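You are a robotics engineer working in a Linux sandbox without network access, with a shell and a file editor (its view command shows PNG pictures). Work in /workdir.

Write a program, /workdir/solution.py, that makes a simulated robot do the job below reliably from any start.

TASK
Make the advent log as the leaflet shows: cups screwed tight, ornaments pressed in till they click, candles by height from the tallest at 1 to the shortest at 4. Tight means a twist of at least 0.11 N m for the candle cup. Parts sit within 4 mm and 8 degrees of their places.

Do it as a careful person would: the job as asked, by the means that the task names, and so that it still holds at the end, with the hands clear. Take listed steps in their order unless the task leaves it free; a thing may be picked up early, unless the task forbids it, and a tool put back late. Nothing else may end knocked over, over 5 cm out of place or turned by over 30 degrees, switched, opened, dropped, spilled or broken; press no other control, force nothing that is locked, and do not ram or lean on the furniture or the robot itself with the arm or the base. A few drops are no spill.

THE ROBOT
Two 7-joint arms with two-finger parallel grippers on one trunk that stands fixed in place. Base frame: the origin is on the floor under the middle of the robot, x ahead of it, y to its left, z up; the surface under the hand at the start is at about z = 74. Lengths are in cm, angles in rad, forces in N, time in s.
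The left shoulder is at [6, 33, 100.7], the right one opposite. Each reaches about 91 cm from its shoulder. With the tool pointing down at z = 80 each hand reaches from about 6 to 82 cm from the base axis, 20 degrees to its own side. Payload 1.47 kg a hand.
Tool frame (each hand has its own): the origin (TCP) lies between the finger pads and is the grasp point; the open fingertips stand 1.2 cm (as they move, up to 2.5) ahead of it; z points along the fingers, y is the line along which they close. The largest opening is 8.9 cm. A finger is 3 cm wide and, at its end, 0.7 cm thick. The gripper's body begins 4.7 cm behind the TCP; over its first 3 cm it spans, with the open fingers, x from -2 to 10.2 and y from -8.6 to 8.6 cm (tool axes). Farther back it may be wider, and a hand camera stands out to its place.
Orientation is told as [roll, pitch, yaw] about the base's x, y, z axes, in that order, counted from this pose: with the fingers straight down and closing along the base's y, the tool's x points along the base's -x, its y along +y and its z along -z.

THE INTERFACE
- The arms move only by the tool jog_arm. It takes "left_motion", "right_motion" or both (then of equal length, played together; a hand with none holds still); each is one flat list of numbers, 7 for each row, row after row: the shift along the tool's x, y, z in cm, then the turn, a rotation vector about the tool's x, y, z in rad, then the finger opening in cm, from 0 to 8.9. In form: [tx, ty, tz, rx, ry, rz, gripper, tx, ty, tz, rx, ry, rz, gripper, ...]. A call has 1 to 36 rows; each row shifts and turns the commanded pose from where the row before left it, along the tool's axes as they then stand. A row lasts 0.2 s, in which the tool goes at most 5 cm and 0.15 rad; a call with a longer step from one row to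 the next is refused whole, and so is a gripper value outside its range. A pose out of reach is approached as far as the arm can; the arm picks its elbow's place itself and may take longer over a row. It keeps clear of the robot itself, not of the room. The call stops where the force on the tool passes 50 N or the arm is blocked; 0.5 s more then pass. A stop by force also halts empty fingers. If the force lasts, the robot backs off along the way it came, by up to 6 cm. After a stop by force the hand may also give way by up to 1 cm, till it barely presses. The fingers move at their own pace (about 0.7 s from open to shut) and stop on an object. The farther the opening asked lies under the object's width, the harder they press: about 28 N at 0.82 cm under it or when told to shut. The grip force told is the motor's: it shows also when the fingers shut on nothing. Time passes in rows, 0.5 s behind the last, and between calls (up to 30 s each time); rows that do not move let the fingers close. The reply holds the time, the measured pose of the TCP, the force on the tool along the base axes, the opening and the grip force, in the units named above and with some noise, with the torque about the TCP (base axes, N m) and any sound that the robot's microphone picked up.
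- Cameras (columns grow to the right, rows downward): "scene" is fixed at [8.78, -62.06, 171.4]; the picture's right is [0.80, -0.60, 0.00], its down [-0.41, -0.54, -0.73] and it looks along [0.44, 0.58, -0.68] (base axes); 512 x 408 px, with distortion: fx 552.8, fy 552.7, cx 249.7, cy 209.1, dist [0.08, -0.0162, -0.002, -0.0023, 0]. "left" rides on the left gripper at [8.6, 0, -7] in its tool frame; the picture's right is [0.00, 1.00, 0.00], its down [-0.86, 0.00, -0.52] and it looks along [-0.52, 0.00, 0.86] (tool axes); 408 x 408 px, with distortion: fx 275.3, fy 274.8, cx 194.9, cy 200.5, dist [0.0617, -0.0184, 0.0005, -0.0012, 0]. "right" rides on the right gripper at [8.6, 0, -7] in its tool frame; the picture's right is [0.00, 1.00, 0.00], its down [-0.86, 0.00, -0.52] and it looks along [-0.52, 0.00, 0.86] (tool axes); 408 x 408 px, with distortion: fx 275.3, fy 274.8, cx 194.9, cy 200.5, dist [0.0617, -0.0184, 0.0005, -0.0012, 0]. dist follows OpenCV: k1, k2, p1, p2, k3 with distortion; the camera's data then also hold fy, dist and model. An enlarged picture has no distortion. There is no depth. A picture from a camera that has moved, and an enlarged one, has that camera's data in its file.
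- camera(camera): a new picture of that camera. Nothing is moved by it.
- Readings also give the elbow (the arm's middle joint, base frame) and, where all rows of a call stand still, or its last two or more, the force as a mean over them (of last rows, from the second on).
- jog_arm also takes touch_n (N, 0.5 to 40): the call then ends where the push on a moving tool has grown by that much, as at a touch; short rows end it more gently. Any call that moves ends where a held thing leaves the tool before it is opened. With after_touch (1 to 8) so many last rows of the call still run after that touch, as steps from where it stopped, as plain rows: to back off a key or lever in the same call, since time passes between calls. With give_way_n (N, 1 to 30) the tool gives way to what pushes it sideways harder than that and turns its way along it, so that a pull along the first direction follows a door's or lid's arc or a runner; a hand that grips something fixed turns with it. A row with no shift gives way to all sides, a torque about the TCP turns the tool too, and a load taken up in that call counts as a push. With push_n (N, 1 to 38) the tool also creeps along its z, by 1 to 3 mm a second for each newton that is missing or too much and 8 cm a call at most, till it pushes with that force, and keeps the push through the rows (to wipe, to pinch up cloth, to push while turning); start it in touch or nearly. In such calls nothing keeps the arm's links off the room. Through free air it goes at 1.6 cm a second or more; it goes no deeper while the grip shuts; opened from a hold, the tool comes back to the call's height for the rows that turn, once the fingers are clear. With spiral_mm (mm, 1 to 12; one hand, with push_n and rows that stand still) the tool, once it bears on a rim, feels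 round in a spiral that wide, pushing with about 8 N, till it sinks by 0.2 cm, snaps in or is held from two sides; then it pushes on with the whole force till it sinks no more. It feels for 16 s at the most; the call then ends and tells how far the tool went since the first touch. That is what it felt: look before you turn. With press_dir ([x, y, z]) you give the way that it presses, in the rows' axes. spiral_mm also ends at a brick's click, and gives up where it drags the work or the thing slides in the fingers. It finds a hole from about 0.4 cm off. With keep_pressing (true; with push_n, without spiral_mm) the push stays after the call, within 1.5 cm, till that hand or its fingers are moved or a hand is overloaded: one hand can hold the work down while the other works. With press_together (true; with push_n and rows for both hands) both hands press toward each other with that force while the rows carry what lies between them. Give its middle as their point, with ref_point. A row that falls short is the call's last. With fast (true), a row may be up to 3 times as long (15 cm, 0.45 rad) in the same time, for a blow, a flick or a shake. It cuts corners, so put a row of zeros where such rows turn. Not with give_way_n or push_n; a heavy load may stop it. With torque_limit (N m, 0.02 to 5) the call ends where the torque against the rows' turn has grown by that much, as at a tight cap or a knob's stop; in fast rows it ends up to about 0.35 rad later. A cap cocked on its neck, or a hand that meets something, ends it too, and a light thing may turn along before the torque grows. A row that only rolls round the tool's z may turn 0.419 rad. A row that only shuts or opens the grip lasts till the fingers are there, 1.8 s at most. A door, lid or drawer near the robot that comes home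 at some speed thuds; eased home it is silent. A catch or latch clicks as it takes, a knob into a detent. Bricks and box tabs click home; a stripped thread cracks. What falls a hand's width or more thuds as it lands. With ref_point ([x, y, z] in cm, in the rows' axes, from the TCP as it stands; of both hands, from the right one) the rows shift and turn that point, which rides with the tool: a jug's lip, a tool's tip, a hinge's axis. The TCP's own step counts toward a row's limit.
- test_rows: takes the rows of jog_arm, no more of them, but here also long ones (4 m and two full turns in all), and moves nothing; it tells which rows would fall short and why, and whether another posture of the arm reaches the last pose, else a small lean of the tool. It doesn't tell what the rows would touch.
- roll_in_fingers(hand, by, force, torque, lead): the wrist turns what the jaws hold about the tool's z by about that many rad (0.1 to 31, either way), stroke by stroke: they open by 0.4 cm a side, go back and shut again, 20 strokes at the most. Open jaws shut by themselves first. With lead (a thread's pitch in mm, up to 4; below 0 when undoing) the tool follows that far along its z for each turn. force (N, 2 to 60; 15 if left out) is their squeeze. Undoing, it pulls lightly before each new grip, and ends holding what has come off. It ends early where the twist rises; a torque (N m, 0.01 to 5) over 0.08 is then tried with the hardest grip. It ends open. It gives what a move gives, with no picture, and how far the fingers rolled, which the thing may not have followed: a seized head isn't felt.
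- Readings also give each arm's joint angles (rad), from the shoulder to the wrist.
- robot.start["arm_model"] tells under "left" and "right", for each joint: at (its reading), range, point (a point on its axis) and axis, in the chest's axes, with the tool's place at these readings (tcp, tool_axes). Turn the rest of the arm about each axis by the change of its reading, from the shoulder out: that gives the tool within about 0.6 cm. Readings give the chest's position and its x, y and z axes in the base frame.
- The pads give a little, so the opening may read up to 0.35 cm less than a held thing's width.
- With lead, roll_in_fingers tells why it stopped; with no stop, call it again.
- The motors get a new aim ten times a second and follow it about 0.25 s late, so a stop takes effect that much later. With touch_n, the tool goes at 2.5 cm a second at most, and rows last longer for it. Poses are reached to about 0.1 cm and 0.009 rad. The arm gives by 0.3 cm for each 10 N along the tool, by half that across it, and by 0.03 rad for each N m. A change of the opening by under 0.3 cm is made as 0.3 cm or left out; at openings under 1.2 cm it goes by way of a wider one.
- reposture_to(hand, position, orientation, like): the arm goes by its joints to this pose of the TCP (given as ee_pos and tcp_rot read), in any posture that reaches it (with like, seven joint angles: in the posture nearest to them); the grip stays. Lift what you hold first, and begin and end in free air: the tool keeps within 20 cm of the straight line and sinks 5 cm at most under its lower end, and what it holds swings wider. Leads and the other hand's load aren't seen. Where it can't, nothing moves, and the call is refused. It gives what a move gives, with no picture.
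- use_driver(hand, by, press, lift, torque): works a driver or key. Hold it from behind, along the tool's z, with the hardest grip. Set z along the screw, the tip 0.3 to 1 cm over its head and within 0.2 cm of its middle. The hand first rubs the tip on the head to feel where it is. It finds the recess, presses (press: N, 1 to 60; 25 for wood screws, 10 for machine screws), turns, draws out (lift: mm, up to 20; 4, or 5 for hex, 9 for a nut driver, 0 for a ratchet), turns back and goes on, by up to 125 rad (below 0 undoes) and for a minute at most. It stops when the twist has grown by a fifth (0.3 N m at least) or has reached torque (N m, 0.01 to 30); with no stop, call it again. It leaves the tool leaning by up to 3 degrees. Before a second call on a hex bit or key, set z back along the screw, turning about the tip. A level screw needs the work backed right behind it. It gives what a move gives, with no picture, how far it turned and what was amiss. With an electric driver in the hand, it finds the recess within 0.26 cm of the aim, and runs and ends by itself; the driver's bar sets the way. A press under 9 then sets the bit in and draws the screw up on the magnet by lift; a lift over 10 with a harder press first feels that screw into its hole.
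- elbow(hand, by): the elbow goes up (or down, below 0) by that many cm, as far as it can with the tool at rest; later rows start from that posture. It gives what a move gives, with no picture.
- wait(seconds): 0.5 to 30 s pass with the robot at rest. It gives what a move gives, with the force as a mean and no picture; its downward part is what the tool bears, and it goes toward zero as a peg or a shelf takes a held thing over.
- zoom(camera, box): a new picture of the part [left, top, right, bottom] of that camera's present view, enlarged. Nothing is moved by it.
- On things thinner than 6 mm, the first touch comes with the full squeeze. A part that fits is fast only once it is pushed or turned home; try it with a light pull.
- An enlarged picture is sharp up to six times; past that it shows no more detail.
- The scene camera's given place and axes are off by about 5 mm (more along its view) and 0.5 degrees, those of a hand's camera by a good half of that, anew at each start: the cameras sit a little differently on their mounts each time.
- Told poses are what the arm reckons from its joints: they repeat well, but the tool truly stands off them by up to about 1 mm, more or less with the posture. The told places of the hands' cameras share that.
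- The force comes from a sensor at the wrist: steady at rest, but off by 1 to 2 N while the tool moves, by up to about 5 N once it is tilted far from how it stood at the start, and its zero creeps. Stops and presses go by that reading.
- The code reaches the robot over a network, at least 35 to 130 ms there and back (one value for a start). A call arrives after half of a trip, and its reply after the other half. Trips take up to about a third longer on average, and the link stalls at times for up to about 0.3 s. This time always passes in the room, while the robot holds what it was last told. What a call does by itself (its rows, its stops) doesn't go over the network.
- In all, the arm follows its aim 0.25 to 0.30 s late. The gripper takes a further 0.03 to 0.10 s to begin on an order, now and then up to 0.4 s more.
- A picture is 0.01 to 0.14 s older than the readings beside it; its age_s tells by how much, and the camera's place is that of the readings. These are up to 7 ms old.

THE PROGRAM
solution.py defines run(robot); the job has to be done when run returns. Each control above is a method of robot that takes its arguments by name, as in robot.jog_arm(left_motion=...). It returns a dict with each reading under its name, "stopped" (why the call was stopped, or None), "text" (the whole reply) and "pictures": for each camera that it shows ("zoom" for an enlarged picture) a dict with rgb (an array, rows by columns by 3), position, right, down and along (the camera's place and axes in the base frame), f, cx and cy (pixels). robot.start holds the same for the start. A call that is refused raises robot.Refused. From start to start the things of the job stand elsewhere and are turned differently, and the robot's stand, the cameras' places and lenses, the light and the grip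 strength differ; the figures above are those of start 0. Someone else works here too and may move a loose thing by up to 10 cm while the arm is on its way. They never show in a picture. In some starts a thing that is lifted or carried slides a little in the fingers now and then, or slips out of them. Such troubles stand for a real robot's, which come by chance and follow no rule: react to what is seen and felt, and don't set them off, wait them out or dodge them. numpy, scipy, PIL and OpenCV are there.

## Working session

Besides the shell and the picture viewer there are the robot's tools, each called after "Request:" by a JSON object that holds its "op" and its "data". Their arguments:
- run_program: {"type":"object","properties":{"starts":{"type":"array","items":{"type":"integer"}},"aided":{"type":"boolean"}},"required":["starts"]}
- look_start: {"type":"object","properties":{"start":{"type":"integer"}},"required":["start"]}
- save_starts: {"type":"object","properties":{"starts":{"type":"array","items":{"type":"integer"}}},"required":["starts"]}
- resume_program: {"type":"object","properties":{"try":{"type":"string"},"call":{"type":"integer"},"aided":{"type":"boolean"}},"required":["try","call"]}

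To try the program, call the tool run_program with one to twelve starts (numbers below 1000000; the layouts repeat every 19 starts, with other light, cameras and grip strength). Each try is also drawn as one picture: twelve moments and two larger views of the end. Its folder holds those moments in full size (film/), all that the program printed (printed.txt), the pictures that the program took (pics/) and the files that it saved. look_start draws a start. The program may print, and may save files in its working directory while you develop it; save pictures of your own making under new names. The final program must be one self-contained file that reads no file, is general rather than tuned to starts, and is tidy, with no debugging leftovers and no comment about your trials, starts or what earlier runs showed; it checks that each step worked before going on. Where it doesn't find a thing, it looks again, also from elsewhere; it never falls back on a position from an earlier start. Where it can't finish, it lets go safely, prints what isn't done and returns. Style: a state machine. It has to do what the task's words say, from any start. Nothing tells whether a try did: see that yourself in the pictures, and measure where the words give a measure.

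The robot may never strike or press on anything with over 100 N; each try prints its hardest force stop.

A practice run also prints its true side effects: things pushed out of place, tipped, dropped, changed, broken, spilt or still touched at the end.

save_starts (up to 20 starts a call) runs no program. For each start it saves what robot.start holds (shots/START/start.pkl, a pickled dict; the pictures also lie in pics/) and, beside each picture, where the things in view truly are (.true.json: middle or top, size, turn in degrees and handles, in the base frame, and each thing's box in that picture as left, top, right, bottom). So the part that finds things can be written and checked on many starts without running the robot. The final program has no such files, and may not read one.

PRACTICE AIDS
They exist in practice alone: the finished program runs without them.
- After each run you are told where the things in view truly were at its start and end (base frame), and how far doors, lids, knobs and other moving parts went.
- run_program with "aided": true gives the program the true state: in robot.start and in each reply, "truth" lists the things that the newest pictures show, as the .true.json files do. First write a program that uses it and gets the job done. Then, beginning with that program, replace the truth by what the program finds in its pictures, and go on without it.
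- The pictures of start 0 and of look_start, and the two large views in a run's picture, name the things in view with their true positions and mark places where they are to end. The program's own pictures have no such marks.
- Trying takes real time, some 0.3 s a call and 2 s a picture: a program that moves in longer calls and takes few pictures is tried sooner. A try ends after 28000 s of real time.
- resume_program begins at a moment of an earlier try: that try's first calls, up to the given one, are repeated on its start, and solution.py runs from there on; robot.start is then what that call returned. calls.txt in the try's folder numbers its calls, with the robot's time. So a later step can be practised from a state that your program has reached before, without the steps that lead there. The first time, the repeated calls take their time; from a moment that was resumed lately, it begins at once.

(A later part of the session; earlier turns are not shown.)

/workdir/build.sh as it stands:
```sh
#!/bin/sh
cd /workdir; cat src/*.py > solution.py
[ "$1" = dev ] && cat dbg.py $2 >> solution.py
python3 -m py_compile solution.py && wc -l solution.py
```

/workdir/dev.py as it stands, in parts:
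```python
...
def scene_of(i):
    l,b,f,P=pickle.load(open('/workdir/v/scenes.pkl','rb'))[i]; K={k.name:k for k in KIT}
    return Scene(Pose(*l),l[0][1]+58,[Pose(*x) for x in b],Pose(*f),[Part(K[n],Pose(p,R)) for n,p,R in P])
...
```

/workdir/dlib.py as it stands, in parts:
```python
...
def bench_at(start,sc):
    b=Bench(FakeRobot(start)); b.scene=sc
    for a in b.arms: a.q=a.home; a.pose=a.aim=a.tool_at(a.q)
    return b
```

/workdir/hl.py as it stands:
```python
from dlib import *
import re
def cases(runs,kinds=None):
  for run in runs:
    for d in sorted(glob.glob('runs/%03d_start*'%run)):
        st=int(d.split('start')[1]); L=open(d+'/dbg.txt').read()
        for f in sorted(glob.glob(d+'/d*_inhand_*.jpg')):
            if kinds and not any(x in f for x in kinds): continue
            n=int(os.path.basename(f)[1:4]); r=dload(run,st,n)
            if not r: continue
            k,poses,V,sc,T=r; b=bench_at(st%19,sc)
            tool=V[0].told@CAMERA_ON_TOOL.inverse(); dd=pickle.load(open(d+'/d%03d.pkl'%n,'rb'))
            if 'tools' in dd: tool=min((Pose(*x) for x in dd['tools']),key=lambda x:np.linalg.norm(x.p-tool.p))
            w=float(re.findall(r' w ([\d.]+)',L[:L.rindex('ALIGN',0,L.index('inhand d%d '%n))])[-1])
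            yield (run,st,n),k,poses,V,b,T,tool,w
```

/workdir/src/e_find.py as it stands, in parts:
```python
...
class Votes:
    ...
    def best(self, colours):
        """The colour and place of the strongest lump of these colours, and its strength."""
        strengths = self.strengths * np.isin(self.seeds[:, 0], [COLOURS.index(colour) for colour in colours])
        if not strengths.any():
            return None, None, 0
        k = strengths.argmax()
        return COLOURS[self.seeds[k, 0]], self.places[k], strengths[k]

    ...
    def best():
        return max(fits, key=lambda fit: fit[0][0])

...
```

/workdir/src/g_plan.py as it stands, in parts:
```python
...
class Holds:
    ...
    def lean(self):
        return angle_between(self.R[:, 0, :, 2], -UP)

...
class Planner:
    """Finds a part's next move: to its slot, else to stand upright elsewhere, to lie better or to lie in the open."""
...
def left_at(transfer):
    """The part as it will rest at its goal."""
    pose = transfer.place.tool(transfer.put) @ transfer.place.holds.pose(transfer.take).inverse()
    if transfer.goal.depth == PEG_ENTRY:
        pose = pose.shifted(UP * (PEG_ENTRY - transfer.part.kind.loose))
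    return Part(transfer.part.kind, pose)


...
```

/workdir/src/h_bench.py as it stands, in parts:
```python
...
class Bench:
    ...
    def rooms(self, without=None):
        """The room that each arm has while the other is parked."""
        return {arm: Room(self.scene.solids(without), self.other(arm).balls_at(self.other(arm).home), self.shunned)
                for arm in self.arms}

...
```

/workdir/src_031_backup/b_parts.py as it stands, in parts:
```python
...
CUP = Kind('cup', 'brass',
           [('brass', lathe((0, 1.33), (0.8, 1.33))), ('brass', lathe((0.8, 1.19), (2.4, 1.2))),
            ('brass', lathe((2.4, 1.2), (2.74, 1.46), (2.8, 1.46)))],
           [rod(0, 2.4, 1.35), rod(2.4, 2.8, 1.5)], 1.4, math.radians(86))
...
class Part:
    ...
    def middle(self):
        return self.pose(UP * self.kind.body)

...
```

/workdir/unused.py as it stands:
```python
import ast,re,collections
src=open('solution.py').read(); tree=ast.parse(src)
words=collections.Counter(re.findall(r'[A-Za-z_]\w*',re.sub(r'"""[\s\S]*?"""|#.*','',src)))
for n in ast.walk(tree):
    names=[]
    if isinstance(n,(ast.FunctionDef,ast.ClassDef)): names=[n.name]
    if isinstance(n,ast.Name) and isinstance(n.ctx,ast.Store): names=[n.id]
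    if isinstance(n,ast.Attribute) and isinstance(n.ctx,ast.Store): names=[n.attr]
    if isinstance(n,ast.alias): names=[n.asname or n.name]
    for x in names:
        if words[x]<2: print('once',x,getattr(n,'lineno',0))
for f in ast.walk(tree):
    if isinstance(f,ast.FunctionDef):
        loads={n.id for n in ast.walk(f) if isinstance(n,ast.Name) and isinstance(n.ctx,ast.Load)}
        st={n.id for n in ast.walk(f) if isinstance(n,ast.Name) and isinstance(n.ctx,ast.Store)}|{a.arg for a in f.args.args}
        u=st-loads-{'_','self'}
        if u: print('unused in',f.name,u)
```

Request:
{"op": "resume_program", "data": {"try": "031_start360", "call": 456, "aided": true}}

```text
start 360: the program ran to its end; ended at 1158 s after 203 calls; force stops 0; side effects: none; picture: runs/035_start360/film.png
truly, at the start (base frame, cm): log slice middle [57.0, 0.3, 76.6], turned -89.0 degrees; tallest candle middle [68.4, 24.5, 80.6], turned 100.0 degrees; tall candle middle [69.5, 18.6, 79.4], turned 100.0 degrees; short candle middle [67.3, 30.5, 78.1], turned 100.0 degrees; shortest candle middle [62.0, 23.4, 76.9], turned 100.0 degrees; candle cup middle [54.2, 29.7, 77.0], turned -138.0 degrees; candle cup middle [56.7, 16.3, 77.0], turned 100.0 degrees; candle cup middle [62.9, -26.5, 77.0], turned 52.0 degrees; candle cup middle [68.6, -39.0, 75.4], turned 5.0 degrees; frosted cone middle [54.3, -20.0, 77.2], turned -90.0 degrees; frosted cone middle [72.4, -10.3, 75.4], turned 122.0 degrees; wooden toadstool middle [60.8, -20.0, 76.8], turned -90.0 degrees; wooden toadstool middle [74.0, -25.0, 76.3], turned 26.0 degrees; star pick middle [67.3, -26.0, 79.9], turned -90.0 degrees; pick board middle [60.8, -26.0, 74.8], turned -90.0 degrees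; candle board middle [62.0, 23.4, 74.8], turned -80.0 degrees
truly, at the end (base frame, cm): log slice middle [56.9, 0.3, 76.6], turned -89.0 degrees; tallest candle middle [68.4, 24.5, 80.6], turned 100.0 degrees; tall candle middle [69.5, 18.6, 79.4], turned 100.0 degrees; short candle middle [67.3, 30.5, 78.1], turned 100.0 degrees; shortest candle middle [62.0, 23.4, 76.9], turned 100.0 degrees; candle cup middle [52.1, 4.9, 79.9], turned -156.0 degrees; candle cup middle [61.6, -4.3, 79.9], turned 39.0 degrees; candle cup middle [61.5, 5.1, 79.9], turned 57.0 degrees; candle cup middle [52.2, -4.5, 79.9], turned 16.0 degrees; frosted cone middle [54.3, -20.0, 77.2], turned -90.0 degrees; frosted cone middle [72.4, -10.3, 75.4], turned 122.0 degrees; wooden toadstool middle [60.8, -20.0, 76.8], turned -90.0 degrees; wooden toadstool middle [74.0, -25.0, 76.3], turned 26.0 degrees; star pick middle [67.3, -26.0, 79.9], turned -90.0 degrees; candle board middle [62.0, 23.4, 74.8], turned -80.0 degrees; advent log leaflet middle [88.2, -0.8, 87.3], turned -90.0 degrees
t 1158 cpu 34
```

```bash
cd /workdir && grep -v '^      #' runs/035_start360/dbg.txt | grep -E "PLAN|!!|examine|confirm d.* cup|SCREW|NUDGE|    cup" | cut -c1-170 | head -40; ./build.sh; awk 'length>120' solution.py; python3 unused.py
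```

```text
    cup [52.23  4.93 79.9 ] 0
    cup [52.28 -4.45 79.9 ] 0
    cup [61.61  5.23 79.95] 179
    cup [61.67 -4.41 79.9 ] 0
SCREW t=904 cpu=25
  confirm d1 cup moved [-0.05  0.05  0.  ] c [61.62 -4.36 79.9 ] err [-0.08  0.04  0.  ] tilt 0.0 true 0 [9.01 9.17]
SCREW t=950 cpu=25
  confirm d2 cup moved [-0.03 -0.03  0.  ] c [52.25 -4.48 79.9 ] err [-0.05  0.02  0.  ] tilt 0.0 true 0 [9.05 9.19]
SCREW t=964 cpu=26
  confirm d3 cup moved [-0.1  -0.04  0.  ] c [52.13  4.89 79.9 ] err [-0.07 -0.01  0.  ] tilt 0.0 true 0 [9.03 9.15]
  examine d4 cup c [61.6   5.17 79.89] err [-0.   -0.03 -0.01] tilt 178.2 true 180 [16.34 17.06]
  PLAN cup [62.  5. 80.] 178 left -> lie [40.  18.6 75.3] lean 115 w 2.65 hold [ 1.7   0.   -0.39] cost 11.1 = 7.5 1.7 1.7
  confirm d5 cup moved [-0.03 -0.04  0.04] c [61.58  5.08 79.93] err [-0.02 -0.12  0.03] tilt 179.9 true 180 [8.78 9.14]
  examine d6 cup c [40.29 19.8  75.3 ] err [-0.01 -0.1  -0.1 ] tilt 83.0 true 86 [15.55 17.21]
  PLAN cup [40. 20. 75.] 83 left -> SLOT [61.6  5.  78.8] lean 32 w 2.9 hold [1.58 0.   3.91] cost 5.3 = 2.9 1.8 0.4
  confirm d7 cup moved [ 0.01 -0.04  0.19] c [40.3  19.77 75.35] err [-0.   -0.13 -0.05] tilt 88.6 true 86 [8.36 8.83]
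  confirm d9 cup moved [-0.09 -0.07 -0.  ] c [61.52  4.91 80.2 ] err [-0.08 -0.09 -0.  ] tilt 0.0 true 0 [8.56 9.02]
SCREW t=1058 cpu=33
  confirm d10 cup moved [ 0.01  0.14 -0.  ] c [61.53  5.05 80.2 ] err [-0.07  0.05 -0.  ] tilt 0.0 true 0 [8.87 9.04]
2306 solution.py
once __matmul__ 85
once __call__ 88
```

```bash
cd /workdir && cat > t76.py <<'E'
from hl import *
for i in map(int,sys.argv[1:]):
    sc=scene_of(i); b=bench_at(i,sc)
    for part in [p for p in sc.parts if p.kind is CUP and p.tilt>.1]:
        out=[]; keep=part.pose
        for _ in range(5):
            pl=Planner(sc,b.rooms(part),part)
            for level in range(4):
                t=pl.best(level)
                if t: break
            if not t: out.append('NUDGE'); break
            out.append('%d%s%d%s'%(level,t.pick.arm.hand[0],round(float(np.degrees(t.pick.holds.lean[t.take[0]]))),'BASE'*bool(t.pick.holds.width[t.take[0]]<2.8)))
            if level==0: break
            part.pose=left_at(t).pose
        part.pose=keep; print(i,part.middle.round(),round(np.degrees(part.tilt)),*out,flush=True)
E
(SRC=/workdir/src_031_backup timeout 560 python3 t76.py $(seq 0 18) > /tmp/a.txt 2>&1 &); timeout 560 python3 t76.py $(seq 0 18) > /tmp/b.txt 2>&1; paste /tmp/a.txt /tmp/b.txt | column -t -s$'\t'
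```

```text
bash: column: command not found
```

```bash
cd /workdir && wc -l /tmp/a.txt /tmp/b.txt; diff /tmp/a.txt /tmp/b.txt; cat /tmp/b.txt | tr '\n' ';' | cut -c1-1800
```

```text
  21 /tmp/a.txt
  21 /tmp/b.txt
  42 total
1 [48. 14. 75.] 88 0r32;1 [ 71. -24.  76.] 83 2r92 0r32;2 [ 75. -25.  75.] 84 2r92 0r32;3 [57. 30. 75.] 87 1l63 0l7;3 [ 68. -44.  76.] 77 1r63 0r7;4 [ 80. -29.  76.] 80 2r92 0r32;5 [ 74. -21.  75.] 86 2r92 0r32;7 [57. 45. 76.] 75 1l55 0l7;8 [ 79. -19.  75.] 84 2r103 0r32;9 [53. 26. 75.] 87 0l32;10 [ 78. -22.  75.] 86 2r103 0r32;11 [ 74. -28.  76.] 83 2r83 1r63 0r7;13 [63. 40. 75.] 86 1l63 0l7;13 [54. 19. 76.] 39 0l32;14 [46. 27. 75.] 86 0r32;14 [ 75. -21.  76.] 82 2r83 0l32;15 [ 74. -32.  75.] 84 2r83 1r69 0r7;16 [54. 11. 76.] 83 1l45 0l7;16 [ 69. -20.  76.] 45 0r7;17 [ 80. -16.  75.] 90 2r75 0r22;18 [ 69. -39.  75.] 83 1r55 0r7;
```

```bash
cd /workdir && ./build.sh && cp solution.py final_036.py && rm -rf src_036_backup && cp -r src src_036_backup; df -h /workdir | tail -1
```

```text
2306 solution.py
/dev/vda        252G  9.1G   73G  12% /
```

Request:
{"op": "run_program", "data": {"starts": [352,353,355,356,357,358,362,363,364,365,369,370]}}

```text
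start 352: the program ran to its end; ended at 1263 s after 842 calls; force stops 0; side effects: none; picture: runs/036_start352/film.png
truly, at the start (base frame, cm): log slice middle [63.5, 4.7, 76.6], turned -179.0 degrees; tallest candle middle [74.8, 26.8, 80.6], turned 87.0 degrees; tall candle middle [74.5, 20.8, 79.4], turned 87.0 degrees; short candle middle [75.1, 32.8, 78.1], turned 87.0 degrees; shortest candle middle [68.3, 27.1, 76.9], turned 87.0 degrees; candle cup middle [66.6, 36.1, 77.0], turned 45.0 degrees; candle cup middle [61.5, 24.5, 77.0], turned -104.0 degrees; candle cup middle [78.2, -21.5, 75.4], turned -78.0 degrees; candle cup middle [72.4, -30.3, 77.0], turned -78.0 degrees; frosted cone middle [58.6, -10.2, 75.5], turned 9.0 degrees; frosted cone middle [65.3, -28.5, 77.2], turned -83.0 degrees; wooden toadstool middle [63.9, -16.6, 76.8], turned -83.0 degrees; wooden toadstool middle [58.9, -29.3, 76.8], turned -83.0 degrees; star pick middle [68.1, -7.2, 75.7], turned 176.0 degrees; two-hook tree half middle [70.3, -74.9, 85.0], turned -90.0 degrees
truly, at the end (base frame, cm): log slice middle [63.3, 4.7, 76.6], turned -178.0 degrees; tallest candle middle [68.2, 0.1, 86.0], turned 61.0 degrees; tall candle middle [58.8, -0.2, 84.7], turned 61.0 degrees; short candle middle [58.5, 9.3, 83.5], turned 62.0 degrees; shortest candle middle [67.9, 9.6, 82.2], turned 77.0 degrees; candle cup middle [67.9, 9.5, 79.9], turned 30.0 degrees; candle cup middle [58.8, -0.1, 79.9], turned -124.0 degrees; candle cup middle [68.2, 0.1, 79.9], turned -33.0 degrees; candle cup middle [58.5, 9.3, 79.9], turned -35.0 degrees; frosted cone middle [63.1, 12.5, 80.2], turned 142.0 degrees; frosted cone middle [63.6, -3.1, 80.2], turned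 -52.0 degrees; wooden toadstool middle [55.5, 4.5, 79.8], turned -61.0 degrees; wooden toadstool middle [71.1, 4.9, 79.8], turned -80.0 degrees; star pick middle [63.3, 4.7, 82.9], turned -179.0 degrees; pick board middle [64.6, -22.6, 74.8], turned -83.0 degrees; candle board middle [68.3, 27.1, 74.8], turned -93.0 degrees
choose: the star is not where it was
The advent log is made.

start 353: the program ran to its end; ended at 1128 s after 775 calls; force stops 0; side effects: none; picture: runs/036_start353/film.png
truly, at the start (base frame, cm): log slice middle [59.4, 5.1, 76.6], turned -90.0 degrees; tallest candle middle [65.0, 29.0, 80.6], turned 97.0 degrees; tall candle middle [65.7, 23.0, 79.4], turned 97.0 degrees; short candle middle [64.3, 34.9, 78.1], turned 97.0 degrees; shortest candle middle [58.6, 28.2, 76.9], turned 97.0 degrees; candle cup middle [55.3, 33.5, 77.0], turned 115.0 degrees; candle cup middle [54.8, 25.8, 77.0], turned 105.0 degrees; candle cup middle [66.1, -16.7, 77.0], turned 91.0 degrees; candle cup middle [74.3, -27.8, 75.4], turned -77.0 degrees; frosted cone middle [53.1, -16.9, 77.2], turned -89.0 degrees; frosted cone middle [59.7, -28.8, 77.2], turned -89.0 degrees; wooden toadstool middle [59.6, -16.8, 76.8], turned -89.0 degrees; wooden toadstool middle [53.2, -28.9, 76.8], turned -89.0 degrees; star pick middle [67.0, -8.6, 74.7], turned -80.0 degrees; two-hook tree half middle [65.3, -74.9, 85.0], turned -90.0 degrees; candle board middle [58.6, 28.2, 74.8], turned -83.0 degrees
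truly, at the end (base frame, cm): log slice middle [59.3, 5.2, 76.6], turned -90.0 degrees; tallest candle middle [64.1, 9.9, 86.0], turned 82.0 degrees; tall candle middle [64.0, 0.5, 84.7], turned 87.0 degrees; short candle middle [54.6, 0.5, 83.5], turned 54.0 degrees; shortest candle middle [54.7, 9.9, 82.2], turned 71.0 degrees; candle cup middle [64.0, 0.5, 79.9], turned 82.0 degrees; candle cup middle [64.0, 9.9, 79.9], turned 93.0 degrees; candle cup middle [54.6, 0.5, 79.9], turned 118.0 degrees; candle cup middle [54.6, 9.9, 79.9], turned 15.0 degrees; frosted cone middle [51.5, 5.2, 80.2], turned -67.0 degrees; frosted cone middle [67.1, 5.2, 80.2], turned -16.0 degrees; wooden toadstool middle [59.3, -2.6, 79.8], turned -73.0 degrees; wooden toadstool middle [59.3, 13.0, 79.8], turned -83.0 degrees; star pick middle [59.3, 5.2, 82.9], turned -90.0 degrees; candle board middle [58.6, 28.3, 74.8], turned -83.0 degrees; pick board middle [59.6, -22.8, 74.8], turned -90.0 degrees
The advent log is made.

start 355: the program ran to its end; ended at 1252 s after 814 calls; force stops 0; side effects: none; picture: runs/036_start355/film.png
truly, at the start (base frame, cm): log slice middle [64.8, 3.8, 76.6], turned -92.0 degrees; tallest candle middle [72.3, 27.0, 80.6], turned 90.0 degrees; tall candle middle [72.3, 21.0, 79.4], turned 90.0 degrees; short candle middle [76.3, 37.0, 77.7], turned 147.0 degrees; shortest candle middle [65.8, 27.0, 76.9], turned 90.0 degrees; candle cup middle [62.9, 39.9, 75.4], turned 2.0 degrees; candle cup middle [53.9, 19.0, 75.9], turned 113.0 degrees; candle cup middle [67.9, -22.3, 77.0], turned 122.0 degrees; candle cup middle [72.8, -27.4, 77.0], turned 94.0 degrees; frosted cone middle [59.0, -16.4, 77.2], turned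 -86.0 degrees; wooden toadstool middle [50.4, -24.2, 75.8], turned -167.0 degrees; wooden toadstool middle [59.9, -28.4, 76.8], turned -86.0 degrees; star pick middle [83.1, -25.6, 74.7], turned -61.0 degrees; two-hook tree half middle [70.3, -74.9, 85.0], turned -90.0 degrees; tree board middle [74.3, -75.5, 74.8], turned -90.0 degrees
truly, at the end (base frame, cm): log slice middle [64.8, 3.7, 76.6], turned -93.0 degrees; tallest candle middle [69.7, 8.2, 86.0], turned 78.0 degrees; tall candle middle [69.3, -1.2, 84.7], turned 74.0 degrees; short candle middle [59.9, -0.7, 83.5], turned 114.0 degrees; shortest candle middle [60.3, 8.6, 82.2], turned 76.0 degrees; candle cup middle [69.7, 8.2, 79.9], turned 23.0 degrees; candle cup middle [60.3, 8.7, 79.9], turned 177.0 degrees; candle cup middle [69.3, -1.2, 79.9], turned 138.0 degrees; candle cup middle [59.9, -0.7, 79.9], turned 133.0 degrees; frosted cone middle [57.0, 4.1, 80.2], turned -62.0 degrees; frosted cone middle [72.6, 3.4, 80.2], turned -96.0 degrees; wooden toadstool middle [64.4, -4.1, 79.8], turned 143.0 degrees; wooden toadstool middle [65.2, 11.5, 79.8], turned -7.0 degrees; star pick middle [64.8, 3.7, 82.9], turned -93.0 degrees; candle board middle [65.8, 27.0, 74.8], turned -90.0 degrees; pick board middle [65.9, -21.9, 74.8], turned -86.0 degrees
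The advent log is made.

start 356: the program ran to its end; ended at 1343 s after 875 calls; force stops 0; side effects: none; picture: runs/036_start356/film.png
truly, at the start (base frame, cm): log slice middle [61.6, 8.5, 76.6], turned -89.0 degrees; tallest candle middle [66.3, 31.9, 80.6], turned 92.0 degrees; tall candle middle [66.5, 25.9, 79.4], turned 92.0 degrees; short candle middle [66.1, 37.9, 78.1], turned 92.0 degrees; shortest candle middle [59.8, 31.6, 76.9], turned 92.0 degrees; candle cup middle [53.2, 34.6, 77.0], turned 161.0 degrees; candle cup middle [46.0, 27.3, 75.4], turned 90.0 degrees; candle cup middle [70.3, -7.0, 77.0], turned 86.0 degrees; candle cup middle [75.1, -21.0, 75.4], turned 93.0 degrees; frosted cone middle [48.8, -8.1, 75.4], turned -140.0 degrees; frosted cone middle [60.8, -21.0, 77.2], turned -90.0 degrees; wooden toadstool middle [60.7, -9.0, 76.8], turned -90.0 degrees; wooden toadstool middle [49.8, -25.6, 75.7], turned -144.0 degrees; star pick middle [67.3, -14.9, 79.9], turned -90.0 degrees; pick board middle [60.8, -15.0, 74.8], turned -90.0 degrees; candle board middle [59.8, 31.6, 74.8], turned -88.0 degrees
truly, at the end (base frame, cm): log slice middle [61.5, 8.6, 76.6], turned -88.0 degrees; tallest candle middle [66.1, 13.4, 86.0], turned 74.0 degrees; tall candle middle [66.3, 4.0, 84.7], turned 74.0 degrees; short candle middle [56.9, 3.7, 83.5], turned 60.0 degrees; shortest candle middle [56.6, 13.1, 82.2], turned 73.0 degrees; candle cup middle [66.0, 13.4, 79.9], turned 150.0 degrees; candle cup middle [66.3, 4.0, 79.9], turned -28.0 degrees; candle cup middle [57.0, 3.7, 79.9], turned 110.0 degrees; candle cup middle [56.7, 13.1, 79.9], turned 119.0 degrees; frosted cone middle [69.3, 8.8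, 80.2], turned -118.0 degrees; frosted cone middle [53.7, 8.3, 80.2], turned -72.0 degrees; wooden toadstool middle [61.3, 16.4, 79.8], turned -63.0 degrees; wooden toadstool middle [61.7, 0.8, 79.8], turned -103.0 degrees; star pick middle [61.5, 8.6, 82.9], turned -88.0 degrees; candle board middle [59.8, 31.6, 74.8], turned -88.0 degrees; pick board middle [60.7, -15.0, 74.8], turned -90.0 degrees
The advent log is made.

start 357: the program ran to its end; ended at 1176 s after 805 calls; force stops 0; side effects: none; picture: runs/036_start357/film.png
truly, at the start (base frame, cm): log slice middle [61.2, -1.2, 76.6], turned -98.0 degrees; tallest candle middle [67.3, 22.0, 80.6], turned 90.0 degrees; tall candle middle [67.3, 16.0, 79.4], turned 90.0 degrees; short candle middle [72.3, 32.3, 77.7], turned -72.0 degrees; shortest candle middle [60.8, 22.0, 76.9], turned 90.0 degrees; candle cup middle [57.7, 30.9, 77.0], turned -120.0 degrees; candle cup middle [51.7, 18.2, 77.0], turned 110.0 degrees; candle cup middle [69.7, -18.8, 77.0], turned 166.0 degrees; candle cup middle [74.2, -32.2, 75.4], turned -90.0 degrees; frosted cone middle [53.8, -19.9, 77.2], turned -89.0 degrees; frosted cone middle [61.9, -37.0, 75.4], turned -13.0 degrees; wooden toadstool middle [60.3, -19.8, 76.8], turned -89.0 degrees; wooden toadstool middle [53.9, -31.9, 76.8], turned -89.0 degrees; star pick middle [73.4, -21.2, 74.7], turned -16.0 degrees; pick board middle [60.4, -25.8, 74.8], turned -89.0 degrees; candle board middle [60.8, 22.0, 74.8], turned -90.0 degrees
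truly, at the end (base frame, cm): log slice middle [61.3, -1.2, 76.6], turned -98.0 degrees; tallest candle middle [66.7, 2.8, 86.0], turned 71.0 degrees; tall candle middle [65.3, -6.5, 84.7], turned 84.0 degrees; short candle middle [56.0, -5.1, 83.5], turned -109.0 degrees; shortest candle middle [57.4, 4.1, 82.2], turned 70.0 degrees; candle cup middle [57.4, 4.2, 79.9], turned -142.0 degrees; candle cup middle [66.7, 2.8, 79.9], turned 104.0 degrees; candle cup middle [56.0, -5.1, 79.9], turned -174.0 degrees; candle cup middle [65.3, -6.5, 79.9], turned 20.0 degrees; frosted cone middle [69.0, -2.3, 80.2], turned -84.0 degrees; frosted cone middle [53.6, 0.0, 80.2], turned 126.0 degrees; wooden toadstool middle [60.2, -8.9, 79.8], turned -79.0 degrees; wooden toadstool middle [62.5, 6.5, 79.8], turned -53.0 degrees; star pick middle [61.3, -1.2, 82.9], turned -99.0 degrees; pick board middle [60.3, -25.8, 74.8], turned -89.0 degrees; candle board middle [60.8, 22.0, 74.8], turned -90.0 degrees
The advent log is made.

start 358: the program ran to its end; ended at 1145 s after 734 calls; force stops 0; side effects: none; picture: runs/036_start358/film.png
truly, at the start (base frame, cm): log slice middle [59.8, -7.0, 76.6], turned -90.0 degrees; tallest candle middle [67.6, 20.3, 80.6], turned 78.0 degrees; tall candle middle [66.3, 14.4, 79.4], turned 78.0 degrees; short candle middle [68.8, 26.1, 78.1], turned 78.0 degrees; shortest candle middle [61.2, 21.6, 76.9], turned 78.0 degrees; candle cup middle [56.9, 24.9, 77.0], turned 39.0 degrees; candle cup middle [53.5, 10.6, 75.4], turned 175.0 degrees; candle cup middle [69.1, -20.1, 75.9], turned 131.0 degrees; candle cup middle [66.9, -34.8, 77.0], turned 89.0 degrees; frosted cone middle [47.5, -29.7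, 75.5], turned 147.0 degrees; frosted cone middle [60.8, -37.0, 77.2], turned -90.0 degrees; wooden toadstool middle [60.8, -25.0, 76.8], turned -90.0 degrees; wooden toadstool middle [54.3, -37.0, 76.8], turned -90.0 degrees; star pick middle [51.4, -20.0, 74.7], turned -67.0 degrees; pick board middle [60.8, -31.0, 74.8], turned -90.0 degrees; candle board middle [61.2, 21.6, 74.8], turned -102.0 degrees
truly, at the end (base frame, cm): log slice middle [59.7, -7.0, 76.6], turned -90.0 degrees; tallest candle middle [64.4, -2.3, 86.0], turned 53.0 degrees; tall candle middle [64.4, -11.7, 84.7], turned 59.0 degrees; short candle middle [55.0, -11.7, 83.5], turned 35.0 degrees; shortest candle middle [55.0, -2.3, 82.2], turned 55.0 degrees; candle cup middle [55.0, -2.3, 79.9], turned 17.0 degrees; candle cup middle [64.4, -2.3, 79.9], turned -138.0 degrees; candle cup middle [55.0, -11.7, 79.9], turned 102.0 degrees; candle cup middle [64.4, -11.7, 79.9], turned 121.0 degrees; frosted cone middle [51.9, -7.0, 80.2], turned 136.0 degrees; frosted cone middle [67.5, -7.0, 80.2], turned -61.0 degrees; wooden toadstool middle [59.7, -14.8, 79.8], turned -76.0 degrees; wooden toadstool middle [59.7, 0.8, 79.8], turned -46.0 degrees; star pick middle [59.7, -7.0, 82.9], turned 90.0 degrees; pick board middle [60.8, -31.0, 74.8], turned -90.0 degrees; candle board middle [61.2, 21.7, 74.8], turned -102.0 degrees
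The advent log is made.

start 362: the program ran to its end; ended at 1178 s after 762 calls; force stops 0; side effects: none; picture: runs/036_start362/film.png
truly, at the start (base frame, cm): log slice middle [59.8, -7.0, 76.6], turned -90.0 degrees; tallest candle middle [69.2, 16.6, 80.6], turned 74.0 degrees; tall candle middle [67.5, 10.8, 79.4], turned 74.0 degrees; short candle middle [70.9, 22.3, 78.1], turned 74.0 degrees; shortest candle middle [63.0, 18.4, 76.9], turned 74.0 degrees; candle cup middle [61.8, 23.5, 77.0], turned -88.0 degrees; candle cup middle [47.9, 13.6, 75.4], turned -107.0 degrees; candle cup middle [71.2, -24.2, 75.4], turned -100.0 degrees; candle cup middle [68.6, -37.5, 77.0], turned 124.0 degrees; frosted cone middle [52.5, -20.2, 75.5], turned -41.0 degrees; frosted cone middle [59.0, -38.1, 77.2], turned -83.0 degrees; wooden toadstool middle [57.5, -26.2, 76.8], turned -83.0 degrees; wooden toadstool middle [52.6, -38.9, 76.8], turned -83.0 degrees; star pick middle [64.7, -31.4, 79.9], turned -83.0 degrees; pick board middle [58.3, -32.2, 74.8], turned -83.0 degrees; candle board middle [63.0, 18.4, 74.8], turned -106.0 degrees
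truly, at the end (base frame, cm): log slice middle [59.7, -7.0, 76.6], turned -90.0 degrees; tallest candle middle [64.5, -2.3, 86.0], turned 55.0 degrees; tall candle middle [64.4, -11.7, 84.7], turned 62.0 degrees; short candle middle [55.0, -11.7, 83.5], turned 43.0 degrees; shortest candle middle [55.1, -2.3, 82.2], turned 58.0 degrees; candle cup middle [55.1, -2.3, 79.9], turned -110.0 degrees; candle cup middle [64.5, -2.3, 79.9], turned 130.0 degrees; candle cup middle [55.0, -11.7, 79.9], turned -133.0 degrees; candle cup middle [64.4, -11.7, 79.9], turned 152.0 degrees; frosted cone middle [51.9, -7.0, 80.2], turned 175.0 degrees; frosted cone middle [67.5, -7.0, 80.2], turned -53.0 degrees; wooden toadstool middle [59.8, 0.8, 79.8], turned -58.0 degrees; wooden toadstool middle [59.7, -14.8, 79.8], turned -52.0 degrees; star pick middle [59.7, -7.0, 82.9], turned -90.0 degrees; pick board middle [58.3, -32.2, 74.8], turned -83.0 degrees; candle board middle [63.0, 18.3, 74.8], turned -107.0 degrees
The advent log is made.

start 363: the program ran to its end; ended at 1138 s after 739 calls; force stops 0; side effects: none; picture: runs/036_start363/film.png
truly, at the start (base frame, cm): log slice middle [62.4, 9.0, 76.6], turned -92.0 degrees; tallest candle middle [69.1, 33.0, 80.6], turned 73.0 degrees; tall candle middle [67.3, 27.3, 79.4], turned 73.0 degrees; short candle middle [70.9, 38.7, 78.1], turned 73.0 degrees; shortest candle middle [62.9, 35.0, 76.9], turned 73.0 degrees; candle cup middle [56.5, 38.7, 77.0], turned -42.0 degrees; candle cup middle [55.3, 28.5, 77.0], turned -120.0 degrees; candle cup middle [68.1, -7.0, 77.0], turned 151.0 degrees; candle cup middle [74.6, -24.4, 75.4], turned 76.0 degrees; frosted cone middle [52.8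, -11.0, 77.2], turned -83.0 degrees; frosted cone middle [59.3, -25.7, 77.2], turned 111.0 degrees; wooden toadstool middle [59.2, -10.2, 76.8], turned -83.0 degrees; wooden toadstool middle [46.0, -23.4, 75.8], turned -178.0 degrees; star pick middle [66.4, -15.4, 79.9], turned -83.0 degrees; pick board middle [60.0, -16.2, 74.8], turned -83.0 degrees; candle board middle [62.9, 35.0, 74.8], turned -107.0 degrees
truly, at the end (base frame, cm): log slice middle [62.3, 9.1, 76.6], turned -92.0 degrees; tallest candle middle [67.1, 13.6, 86.0], turned 51.0 degrees; tall candle middle [66.8, 4.2, 84.7], turned 54.0 degrees; short candle middle [57.4, 4.5, 83.5], turned 46.0 degrees; shortest candle middle [57.7, 13.9, 82.2], turned 45.0 degrees; candle cup middle [66.8, 4.2, 79.9], turned -68.0 degrees; candle cup middle [57.7, 13.9, 79.9], turned -133.0 degrees; candle cup middle [57.4, 4.5, 79.9], turned 171.0 degrees; candle cup middle [67.1, 13.6, 79.9], turned 30.0 degrees; frosted cone middle [70.1, 8.8, 80.2], turned -58.0 degrees; frosted cone middle [54.5, 9.3, 80.2], turned 149.0 degrees; wooden toadstool middle [62.5, 16.9, 79.8], turned -56.0 degrees; wooden toadstool middle [62.0, 1.3, 79.8], turned -176.0 degrees; star pick middle [62.3, 9.1, 82.9], turned -91.0 degrees; candle board middle [62.9, 35.0, 74.8], turned -107.0 degrees; pick board middle [59.9, -16.2, 74.8], turned -83.0 degrees
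The advent log is made.

start 364: the program ran to its end; ended at 1568 s after 993 calls; force stops 0; side effects: none; picture: runs/036_start364/film.png
truly, at the start (base frame, cm): log slice middle [59.0, -5.8, 76.6], turned -91.0 degrees; tallest candle middle [67.3, 17.0, 80.6], turned 90.0 degrees; tall candle middle [67.3, 11.0, 79.4], turned 90.0 degrees; short candle middle [67.3, 23.0, 78.1], turned 90.0 degrees; shortest candle middle [60.8, 17.0, 76.9], turned 90.0 degrees; candle cup middle [57.1, 30.1, 75.4], turned 18.0 degrees; candle cup middle [51.9, 8.8, 77.0], turned 54.0 degrees; candle cup middle [64.0, -23.7, 77.0], turned 14.0 degrees; candle cup middle [68.3, -43.8, 75.4], turned 176.0 degrees; frosted cone middle [52.4, -26.0, 77.2], turned -84.0 degrees; frosted cone middle [52.5, -43.0, 75.4], turned -155.0 degrees; wooden toadstool middle [58.9, -25.3, 76.8], turned -84.0 degrees; wooden toadstool middle [43.9, -24.7, 76.3], turned -173.0 degrees; star pick middle [65.9, -30.6, 79.9], turned -84.0 degrees; pick board middle [59.5, -31.3, 74.8], turned -84.0 degrees; candle board middle [60.8, 17.0, 74.8], turned -90.0 degrees
truly, at the end (base frame, cm): log slice middle [59.0, -6.0, 76.6], turned -91.0 degrees; tallest candle middle [63.8, -1.3, 86.0], turned 76.0 degrees; tall candle middle [63.6, -10.8, 84.7], turned 72.0 degrees; short candle middle [54.2, -10.6, 83.5], turned 62.0 degrees; shortest candle middle [54.4, -1.2, 82.2], turned 71.0 degrees; candle cup middle [54.2, -10.6, 79.9], turned 57.0 degrees; candle cup middle [54.4, -1.2, 79.9], turned 50.0 degrees; candle cup middle [63.8, -1.3, 79.9], turned 45.0 degrees; candle cup middle [63.6, -10.7, 79.9], turned 166.0 degrees; frosted cone middle [51.2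, -5.8, 80.2], turned -48.0 degrees; frosted cone middle [66.8, -6.1, 80.2], turned 132.0 degrees; wooden toadstool middle [59.2, 1.8, 79.8], turned -62.0 degrees; wooden toadstool middle [58.9, -13.8, 79.8], turned 30.0 degrees; star pick middle [59.0, -6.0, 82.9], turned -91.0 degrees; pick board middle [59.5, -31.3, 74.8], turned -84.0 degrees; candle board middle [60.8, 17.0, 74.8], turned -90.0 degrees
carry: stopped (right hand): the held thing left the tool; the commanded pose is now the measured one
grasp: the cup has slipped out
The advent log is made.

start 365: the program ran to its end; ended at 1390 s after 891 calls; force stops 0; side effects: none; picture: runs/036_start365/film.png
truly, at the start (base frame, cm): log slice middle [62.3, 3.2, 76.6], turned -12.0 degrees; tallest candle middle [75.4, 29.9, 80.6], turned 92.0 degrees; tall candle middle [75.6, 23.9, 79.4], turned 92.0 degrees; short candle middle [75.3, 35.9, 78.1], turned 92.0 degrees; shortest candle middle [68.9, 29.7, 76.9], turned 92.0 degrees; candle cup middle [63.9, 33.5, 77.0], turned -23.0 degrees; candle cup middle [60.0, 25.1, 77.0], turned -143.0 degrees; candle cup middle [72.3, -15.0, 77.0], turned 90.0 degrees; candle cup middle [79.5, -28.6, 75.4], turned 84.0 degrees; frosted cone middle [59.3, -15.0, 77.2], turned -90.0 degrees; frosted cone middle [46.2, -19.6, 75.5], turned -80.0 degrees; wooden toadstool middle [65.8, -15.0, 76.8], turned -90.0 degrees; wooden toadstool middle [55.9, -35.1, 76.1], turned -142.0 degrees; star pick middle [72.3, -21.0, 79.9], turned -90.0 degrees; two-hook tree half middle [70.3, -74.9, 85.0], turned -90.0 degrees; candle board middle [68.9, 29.7, 74.8], turned -88.0 degrees
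truly, at the end (base frame, cm): log slice middle [62.2, 3.2, 76.6], turned -13.0 degrees; tallest candle middle [58.7, 8.8, 86.0], turned 68.0 degrees; tall candle middle [67.8, 6.7, 84.7], turned 74.0 degrees; short candle middle [65.7, -2.5, 83.5], turned 61.0 degrees; shortest candle middle [56.5, -0.3, 82.2], turned 59.0 degrees; candle cup middle [58.7, 8.8, 79.9], turned -44.0 degrees; candle cup middle [67.8, 6.7, 79.9], turned -150.0 degrees; candle cup middle [65.7, -2.5, 79.9], turned 111.0 degrees; candle cup middle [56.5, -0.3, 79.9], turned 134.0 degrees; frosted cone middle [64.0, 10.8, 80.2], turned -61.0 degrees; frosted cone middle [60.4, -4.4, 80.2], turned -81.0 degrees; wooden toadstool middle [69.8, 1.4, 79.8], turned -72.0 degrees; wooden toadstool middle [54.6, 5.0, 79.8], turned 9.0 degrees; star pick middle [62.2, 3.2, 82.9], turned -12.0 degrees; pick board middle [65.8, -21.0, 74.8], turned -90.0 degrees; candle board middle [68.9, 29.8, 74.8], turned -88.0 degrees
grasp: the cup was not caught well
The advent log is made.

start 369: the program ran to its end; ended at 2573 s after 1688 calls; force stops 0; side effects: none; picture: runs/036_start369/film.png
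truly, at the start (base frame, cm): log slice middle [59.4, 2.6, 76.6], turned -94.0 degrees; tallest candle middle [74.8, 26.6, 80.6], turned 77.0 degrees; tall candle middle [73.4, 20.8, 79.4], turned 77.0 degrees; short candle middle [76.2, 32.4, 78.1], turned 77.0 degrees; shortest candle middle [68.5, 28.1, 76.9], turned 77.0 degrees; candle cup middle [63.2, 30.9, 77.0], turned 152.0 degrees; candle cup middle [63.9, 20.6, 77.0], turned 106.0 degrees; candle cup middle [79.4, -19.5, 75.4], turned 62.0 degrees; candle cup middle [67.9, -22.1, 77.0], turned -58.0 degrees; frosted cone middle [59.3, -15.0, 77.2], turned -90.0 degrees; frosted cone middle [65.8, -27.0, 77.2], turned -90.0 degrees; wooden toadstool middle [65.8, -15.0, 76.8], turned -90.0 degrees; wooden toadstool middle [50.6, -17.9, 76.1], turned 166.0 degrees; star pick middle [72.3, -21.0, 79.9], turned -90.0 degrees; pick board middle [65.8, -21.0, 74.8], turned -90.0 degrees
truly, at the end (base frame, cm): log slice middle [59.3, 2.6, 76.6], turned -94.0 degrees; tallest candle middle [74.8, 26.6, 80.6], turned 77.0 degrees; tall candle middle [73.4, 20.8, 79.4], turned 77.0 degrees; short candle middle [76.2, 32.4, 78.1], turned 77.0 degrees; shortest candle middle [68.5, 28.1, 76.9], turned 77.0 degrees; candle cup middle [64.3, 6.9, 79.9], turned 135.0 degrees; candle cup middle [54.9, 7.6, 79.9], turned 97.0 degrees; candle cup middle [38.0, -20.1, 75.4], turned -46.0 degrees; candle cup middle [63.7, -2.5, 79.9], turned -45.0 degrees; frosted cone middle [59.3, -15.0, 77.2], turned -90.0 degrees; frosted cone middle [65.8, -27.0, 77.2], turned -90.0 degrees; wooden toadstool middle [65.8, -15.0, 76.8], turned -90.0 degrees; wooden toadstool middle [50.6, -17.9, 76.1], turned 166.0 degrees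; star pick middle [72.3, -21.0, 79.9], turned -90.0 degrees; pick board middle [65.8, -21.0, 74.8], turned -90.0 degrees; candle board middle [68.5, 28.1, 74.8], turned -103.0 degrees
Not done: cup 3, cone, cone, toadstool, toadstool, star, tallest candle, tall candle, short candle, shortest candle

start 370: the program ran to its end; ended at 1294 s after 773 calls; force stops 0; side effects: none; picture: runs/036_start370/film.png
truly, at the start (base frame, cm): log slice middle [65.3, 5.0, 76.6], turned -88.0 degrees; tallest candle middle [72.6, 27.6, 80.6], turned 88.0 degrees; tall candle middle [72.4, 21.6, 79.4], turned 88.0 degrees; short candle middle [72.8, 33.6, 78.1], turned 88.0 degrees; shortest candle middle [66.1, 27.8, 76.9], turned 88.0 degrees; candle cup middle [64.5, 34.5, 77.0], turned -47.0 degrees; candle cup middle [53.1, 26.2, 75.4], turned 60.0 degrees; candle cup middle [72.9, -14.5, 77.0], turned 85.0 degrees; candle cup middle [74.0, -28.9, 77.0], turned -80.0 degrees; frosted cone middle [67.2, -8.3, 75.6], turned 11.0 degrees; frosted cone middle [82.5, -22.8, 75.5], turned -9.0 degrees; wooden toadstool middle [54.4, -11.9, 75.7], turned 163.0 degrees; star pick middle [72.4, -20.4, 79.9], turned -95.0 degrees; two-hook tree half middle [70.3, -74.9, 85.0], turned -90.0 degrees; tree board middle [74.3, -75.5, 74.8], turned -90.0 degrees
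truly, at the end (base frame, cm): log slice middle [65.5, 5.2, 76.6], turned -87.0 degrees; tallest candle middle [70.0, 10.1, 86.0], turned 77.0 degrees; tall candle middle [70.4, 0.7, 84.7], turned 72.0 degrees; short candle middle [61.1, 0.2, 83.5], turned 63.0 degrees; shortest candle middle [60.6, 9.6, 82.2], turned 65.0 degrees; candle cup middle [69.9, 10.1, 79.9], turned -68.0 degrees; candle cup middle [70.5, 0.7, 79.9], turned -100.0 degrees; candle cup middle [60.6, 9.6, 79.9], turned 116.0 degrees; candle cup middle [61.1, 0.2, 79.9], turned -47.0 degrees; frosted cone middle [57.7, 4.7, 80.2], turned -76.0 degrees; frosted cone middle [73.3, 5.6, 80.2], turned -117.0 degrees; wooden toadstool middle [65.9, -2.6, 79.8], turned -83.0 degrees; wooden toadstool middle [65.1, 13.0, 79.8], turned -14.0 degrees; star pick middle [65.5, 5.2, 82.9], turned -86.0 degrees; candle board middle [66.1, 27.8, 74.8], turned -92.0 degrees; pick board middle [65.8, -20.0, 74.8], turned -94.0 degrees
The advent log is made.
```

```bash
cd /workdir; awk '{printf "%s", substr($4,1,1); if ($1%100==0) printf " [%d]\n",$1}' runs/036_start369/calls.txt; cat pz.py; ls runs/036_start369/pics | wc -l
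```

```text
rrzzzzzrzzzzzrzzzzzrrzzzzzrzzzzzrzzzzzrrzrzrrzrzrrzrrzrjrzjjjrrzzrzzrzzrjjjjjjjjzrjrzjjjjjjjjjjjjjjj [100]
jjjjjjjjjjjjjjjjjjjjjjjjjrjrzjjjrrzzrzzrrzzrjjjjjzrjrzjjjjjjjjjjjjjjjjjjjjjjjjjjjjjjjjjjjjrjrzjjjrrz [200]
zrjzzrrzzrjjjjjzrjrzjjjjjjjjjjjjjjjjjjjjjjjjjjjjjjjjjjjjjjjjjjrjrzjjjrrjjjjrjzrzrjrzjjjrjjjjrjzrzrjr [300]
zjjjrjjjjrjzrzrjrzjjjrjjjjrjzrzrjrzjjjrjjjjrjzrzrjrzjjjrjjjjrjzrzrjrzjjjrjjjjrjzrzrjrzjjjrjjjjrjzrzr [400]
jrzjjjrjjjjrjzrzrjrzjjjrjjjjrjzrzrjrzjjjrjjjjrjzrzrjrzjjjrjjjjrjzrzrjrzjjjrjjjjrjzrzrjrzjjjrjjjjrjzr [500]
zrjrzjjjrjjjjrjzrzrjrzjjjrjjjjrjzrzrjrzjjjrjjjjrjzrzrjrzjjjrjjjjrjzrzrjrzjjjrjjjjrjzrzrjrzjjjrjjjjrj [600]
zrzrjrzjjjrjjjjrjzrzrjrzjjjrjjjjrjzrzrjrzjjjrjjjjrjzrzrjrzjjjrjjjjrjzrzrjrzjjjrjjjjrjzrzrjrzjjjrjjjj [700]
rjzrzrjrzjjjrjjjjrjzrzrjrzjjjrjjjjrjzrzrjrzjjjrjjjjrjzrzrjrzjjjrjjjjrjzrzrjrzjjjrjjjjrjzrzrjrzjjjrjj [800]
jjrjzrzrjrzjjjrjjjjrjzrzrjrzjjjrjjjjrjzrzrjrzjjjrjjjjrjzrzrjrzjjjrjjjjrjzrzrjrzjjjrjjjjrjzrzrjrzjjjr [900]
jjjjrjzrzrjrzjjjrjjjjrjzrzrjrzjjjrjjjjrjzrzrjrzjjjrjjjjrjzrzrjrzjjjrjjjjrjzrzrjrzjjjrjjjjrjzrzrjrzjj [1000]
jrjjjjrjzrzrjrzjjjrjjjjrjzrzrjrzjjjrjjjjrjzrzrjrzjjjrjjjjrjzrzrjrzjjjrjjjjrjzrzrjrzjjjrjjjjrjzrzrjrz [1100]
jjjrjjjjrjzrzrjrzjjjrjjjjrjzrzrjrzjjjrjjjjrjzrzrjrzjjjrjjjjrjzrzrjrzjjjrjjjjrjzrzrjrzjjjrjjjjrjzrzrj [1200]
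rzjjjrjjjjrjzrzrjrzjjjrjjjjrjzrzrjrzjjjrjjjjrjzrzrjrzjjjrjjjjrjzrzrjrzjjjrjjjjrjzrzrjrzjjjrjjjjrjzrz [1300]
rjrzjjjrjjjjrjzrzrjrzjjjrjjjjrjzrzrjrzjjjrjjjjrjzrzrjrzjjjrjjjjrjzrzrjrzjjjrjjjjrjzrzrjrzjjjrjjjjrjz [1400]
rzrjrzjjjrjjjjrjzrzrjrzjjjrjjjjrjzrzrjrzjjjrjjjjrjzrzrjrzjjjrjjjjrjzrzrjrzjjjrjjjjrjzrzrjrzjjjrjjjjr [1500]
jzrzrjrzjjjrjjjjrjzrzrjrzjjjrjjjjrjzrzrjrzjjjrjjjjrjzrzrjrzjjjrjjjjrjzrzrjrzjjjrjjjjrjzrzrjrzjjjrjjj [1600]
jrjzrzrjrzjjjrjjjjrjzrzrjrzjjjrjjjjrjzrzrjrzjjjrjjjjrjzrzrjrzjjjrjjjjrjzrzrjrzjjjrjjjjrrimport glob,os
def zooms(d):
    Z=[int(l.split()[0]) for l in open(d+'/calls.txt') if 'zoom' in l]; F=sorted(glob.glob(d+'/pics/*_zoom.png'),key=lambda f:int(os.path.basename(f).split('_')[0]))
    assert len(Z)==len(F),(len(Z),len(F)); return dict(zip(Z,F))
632
```

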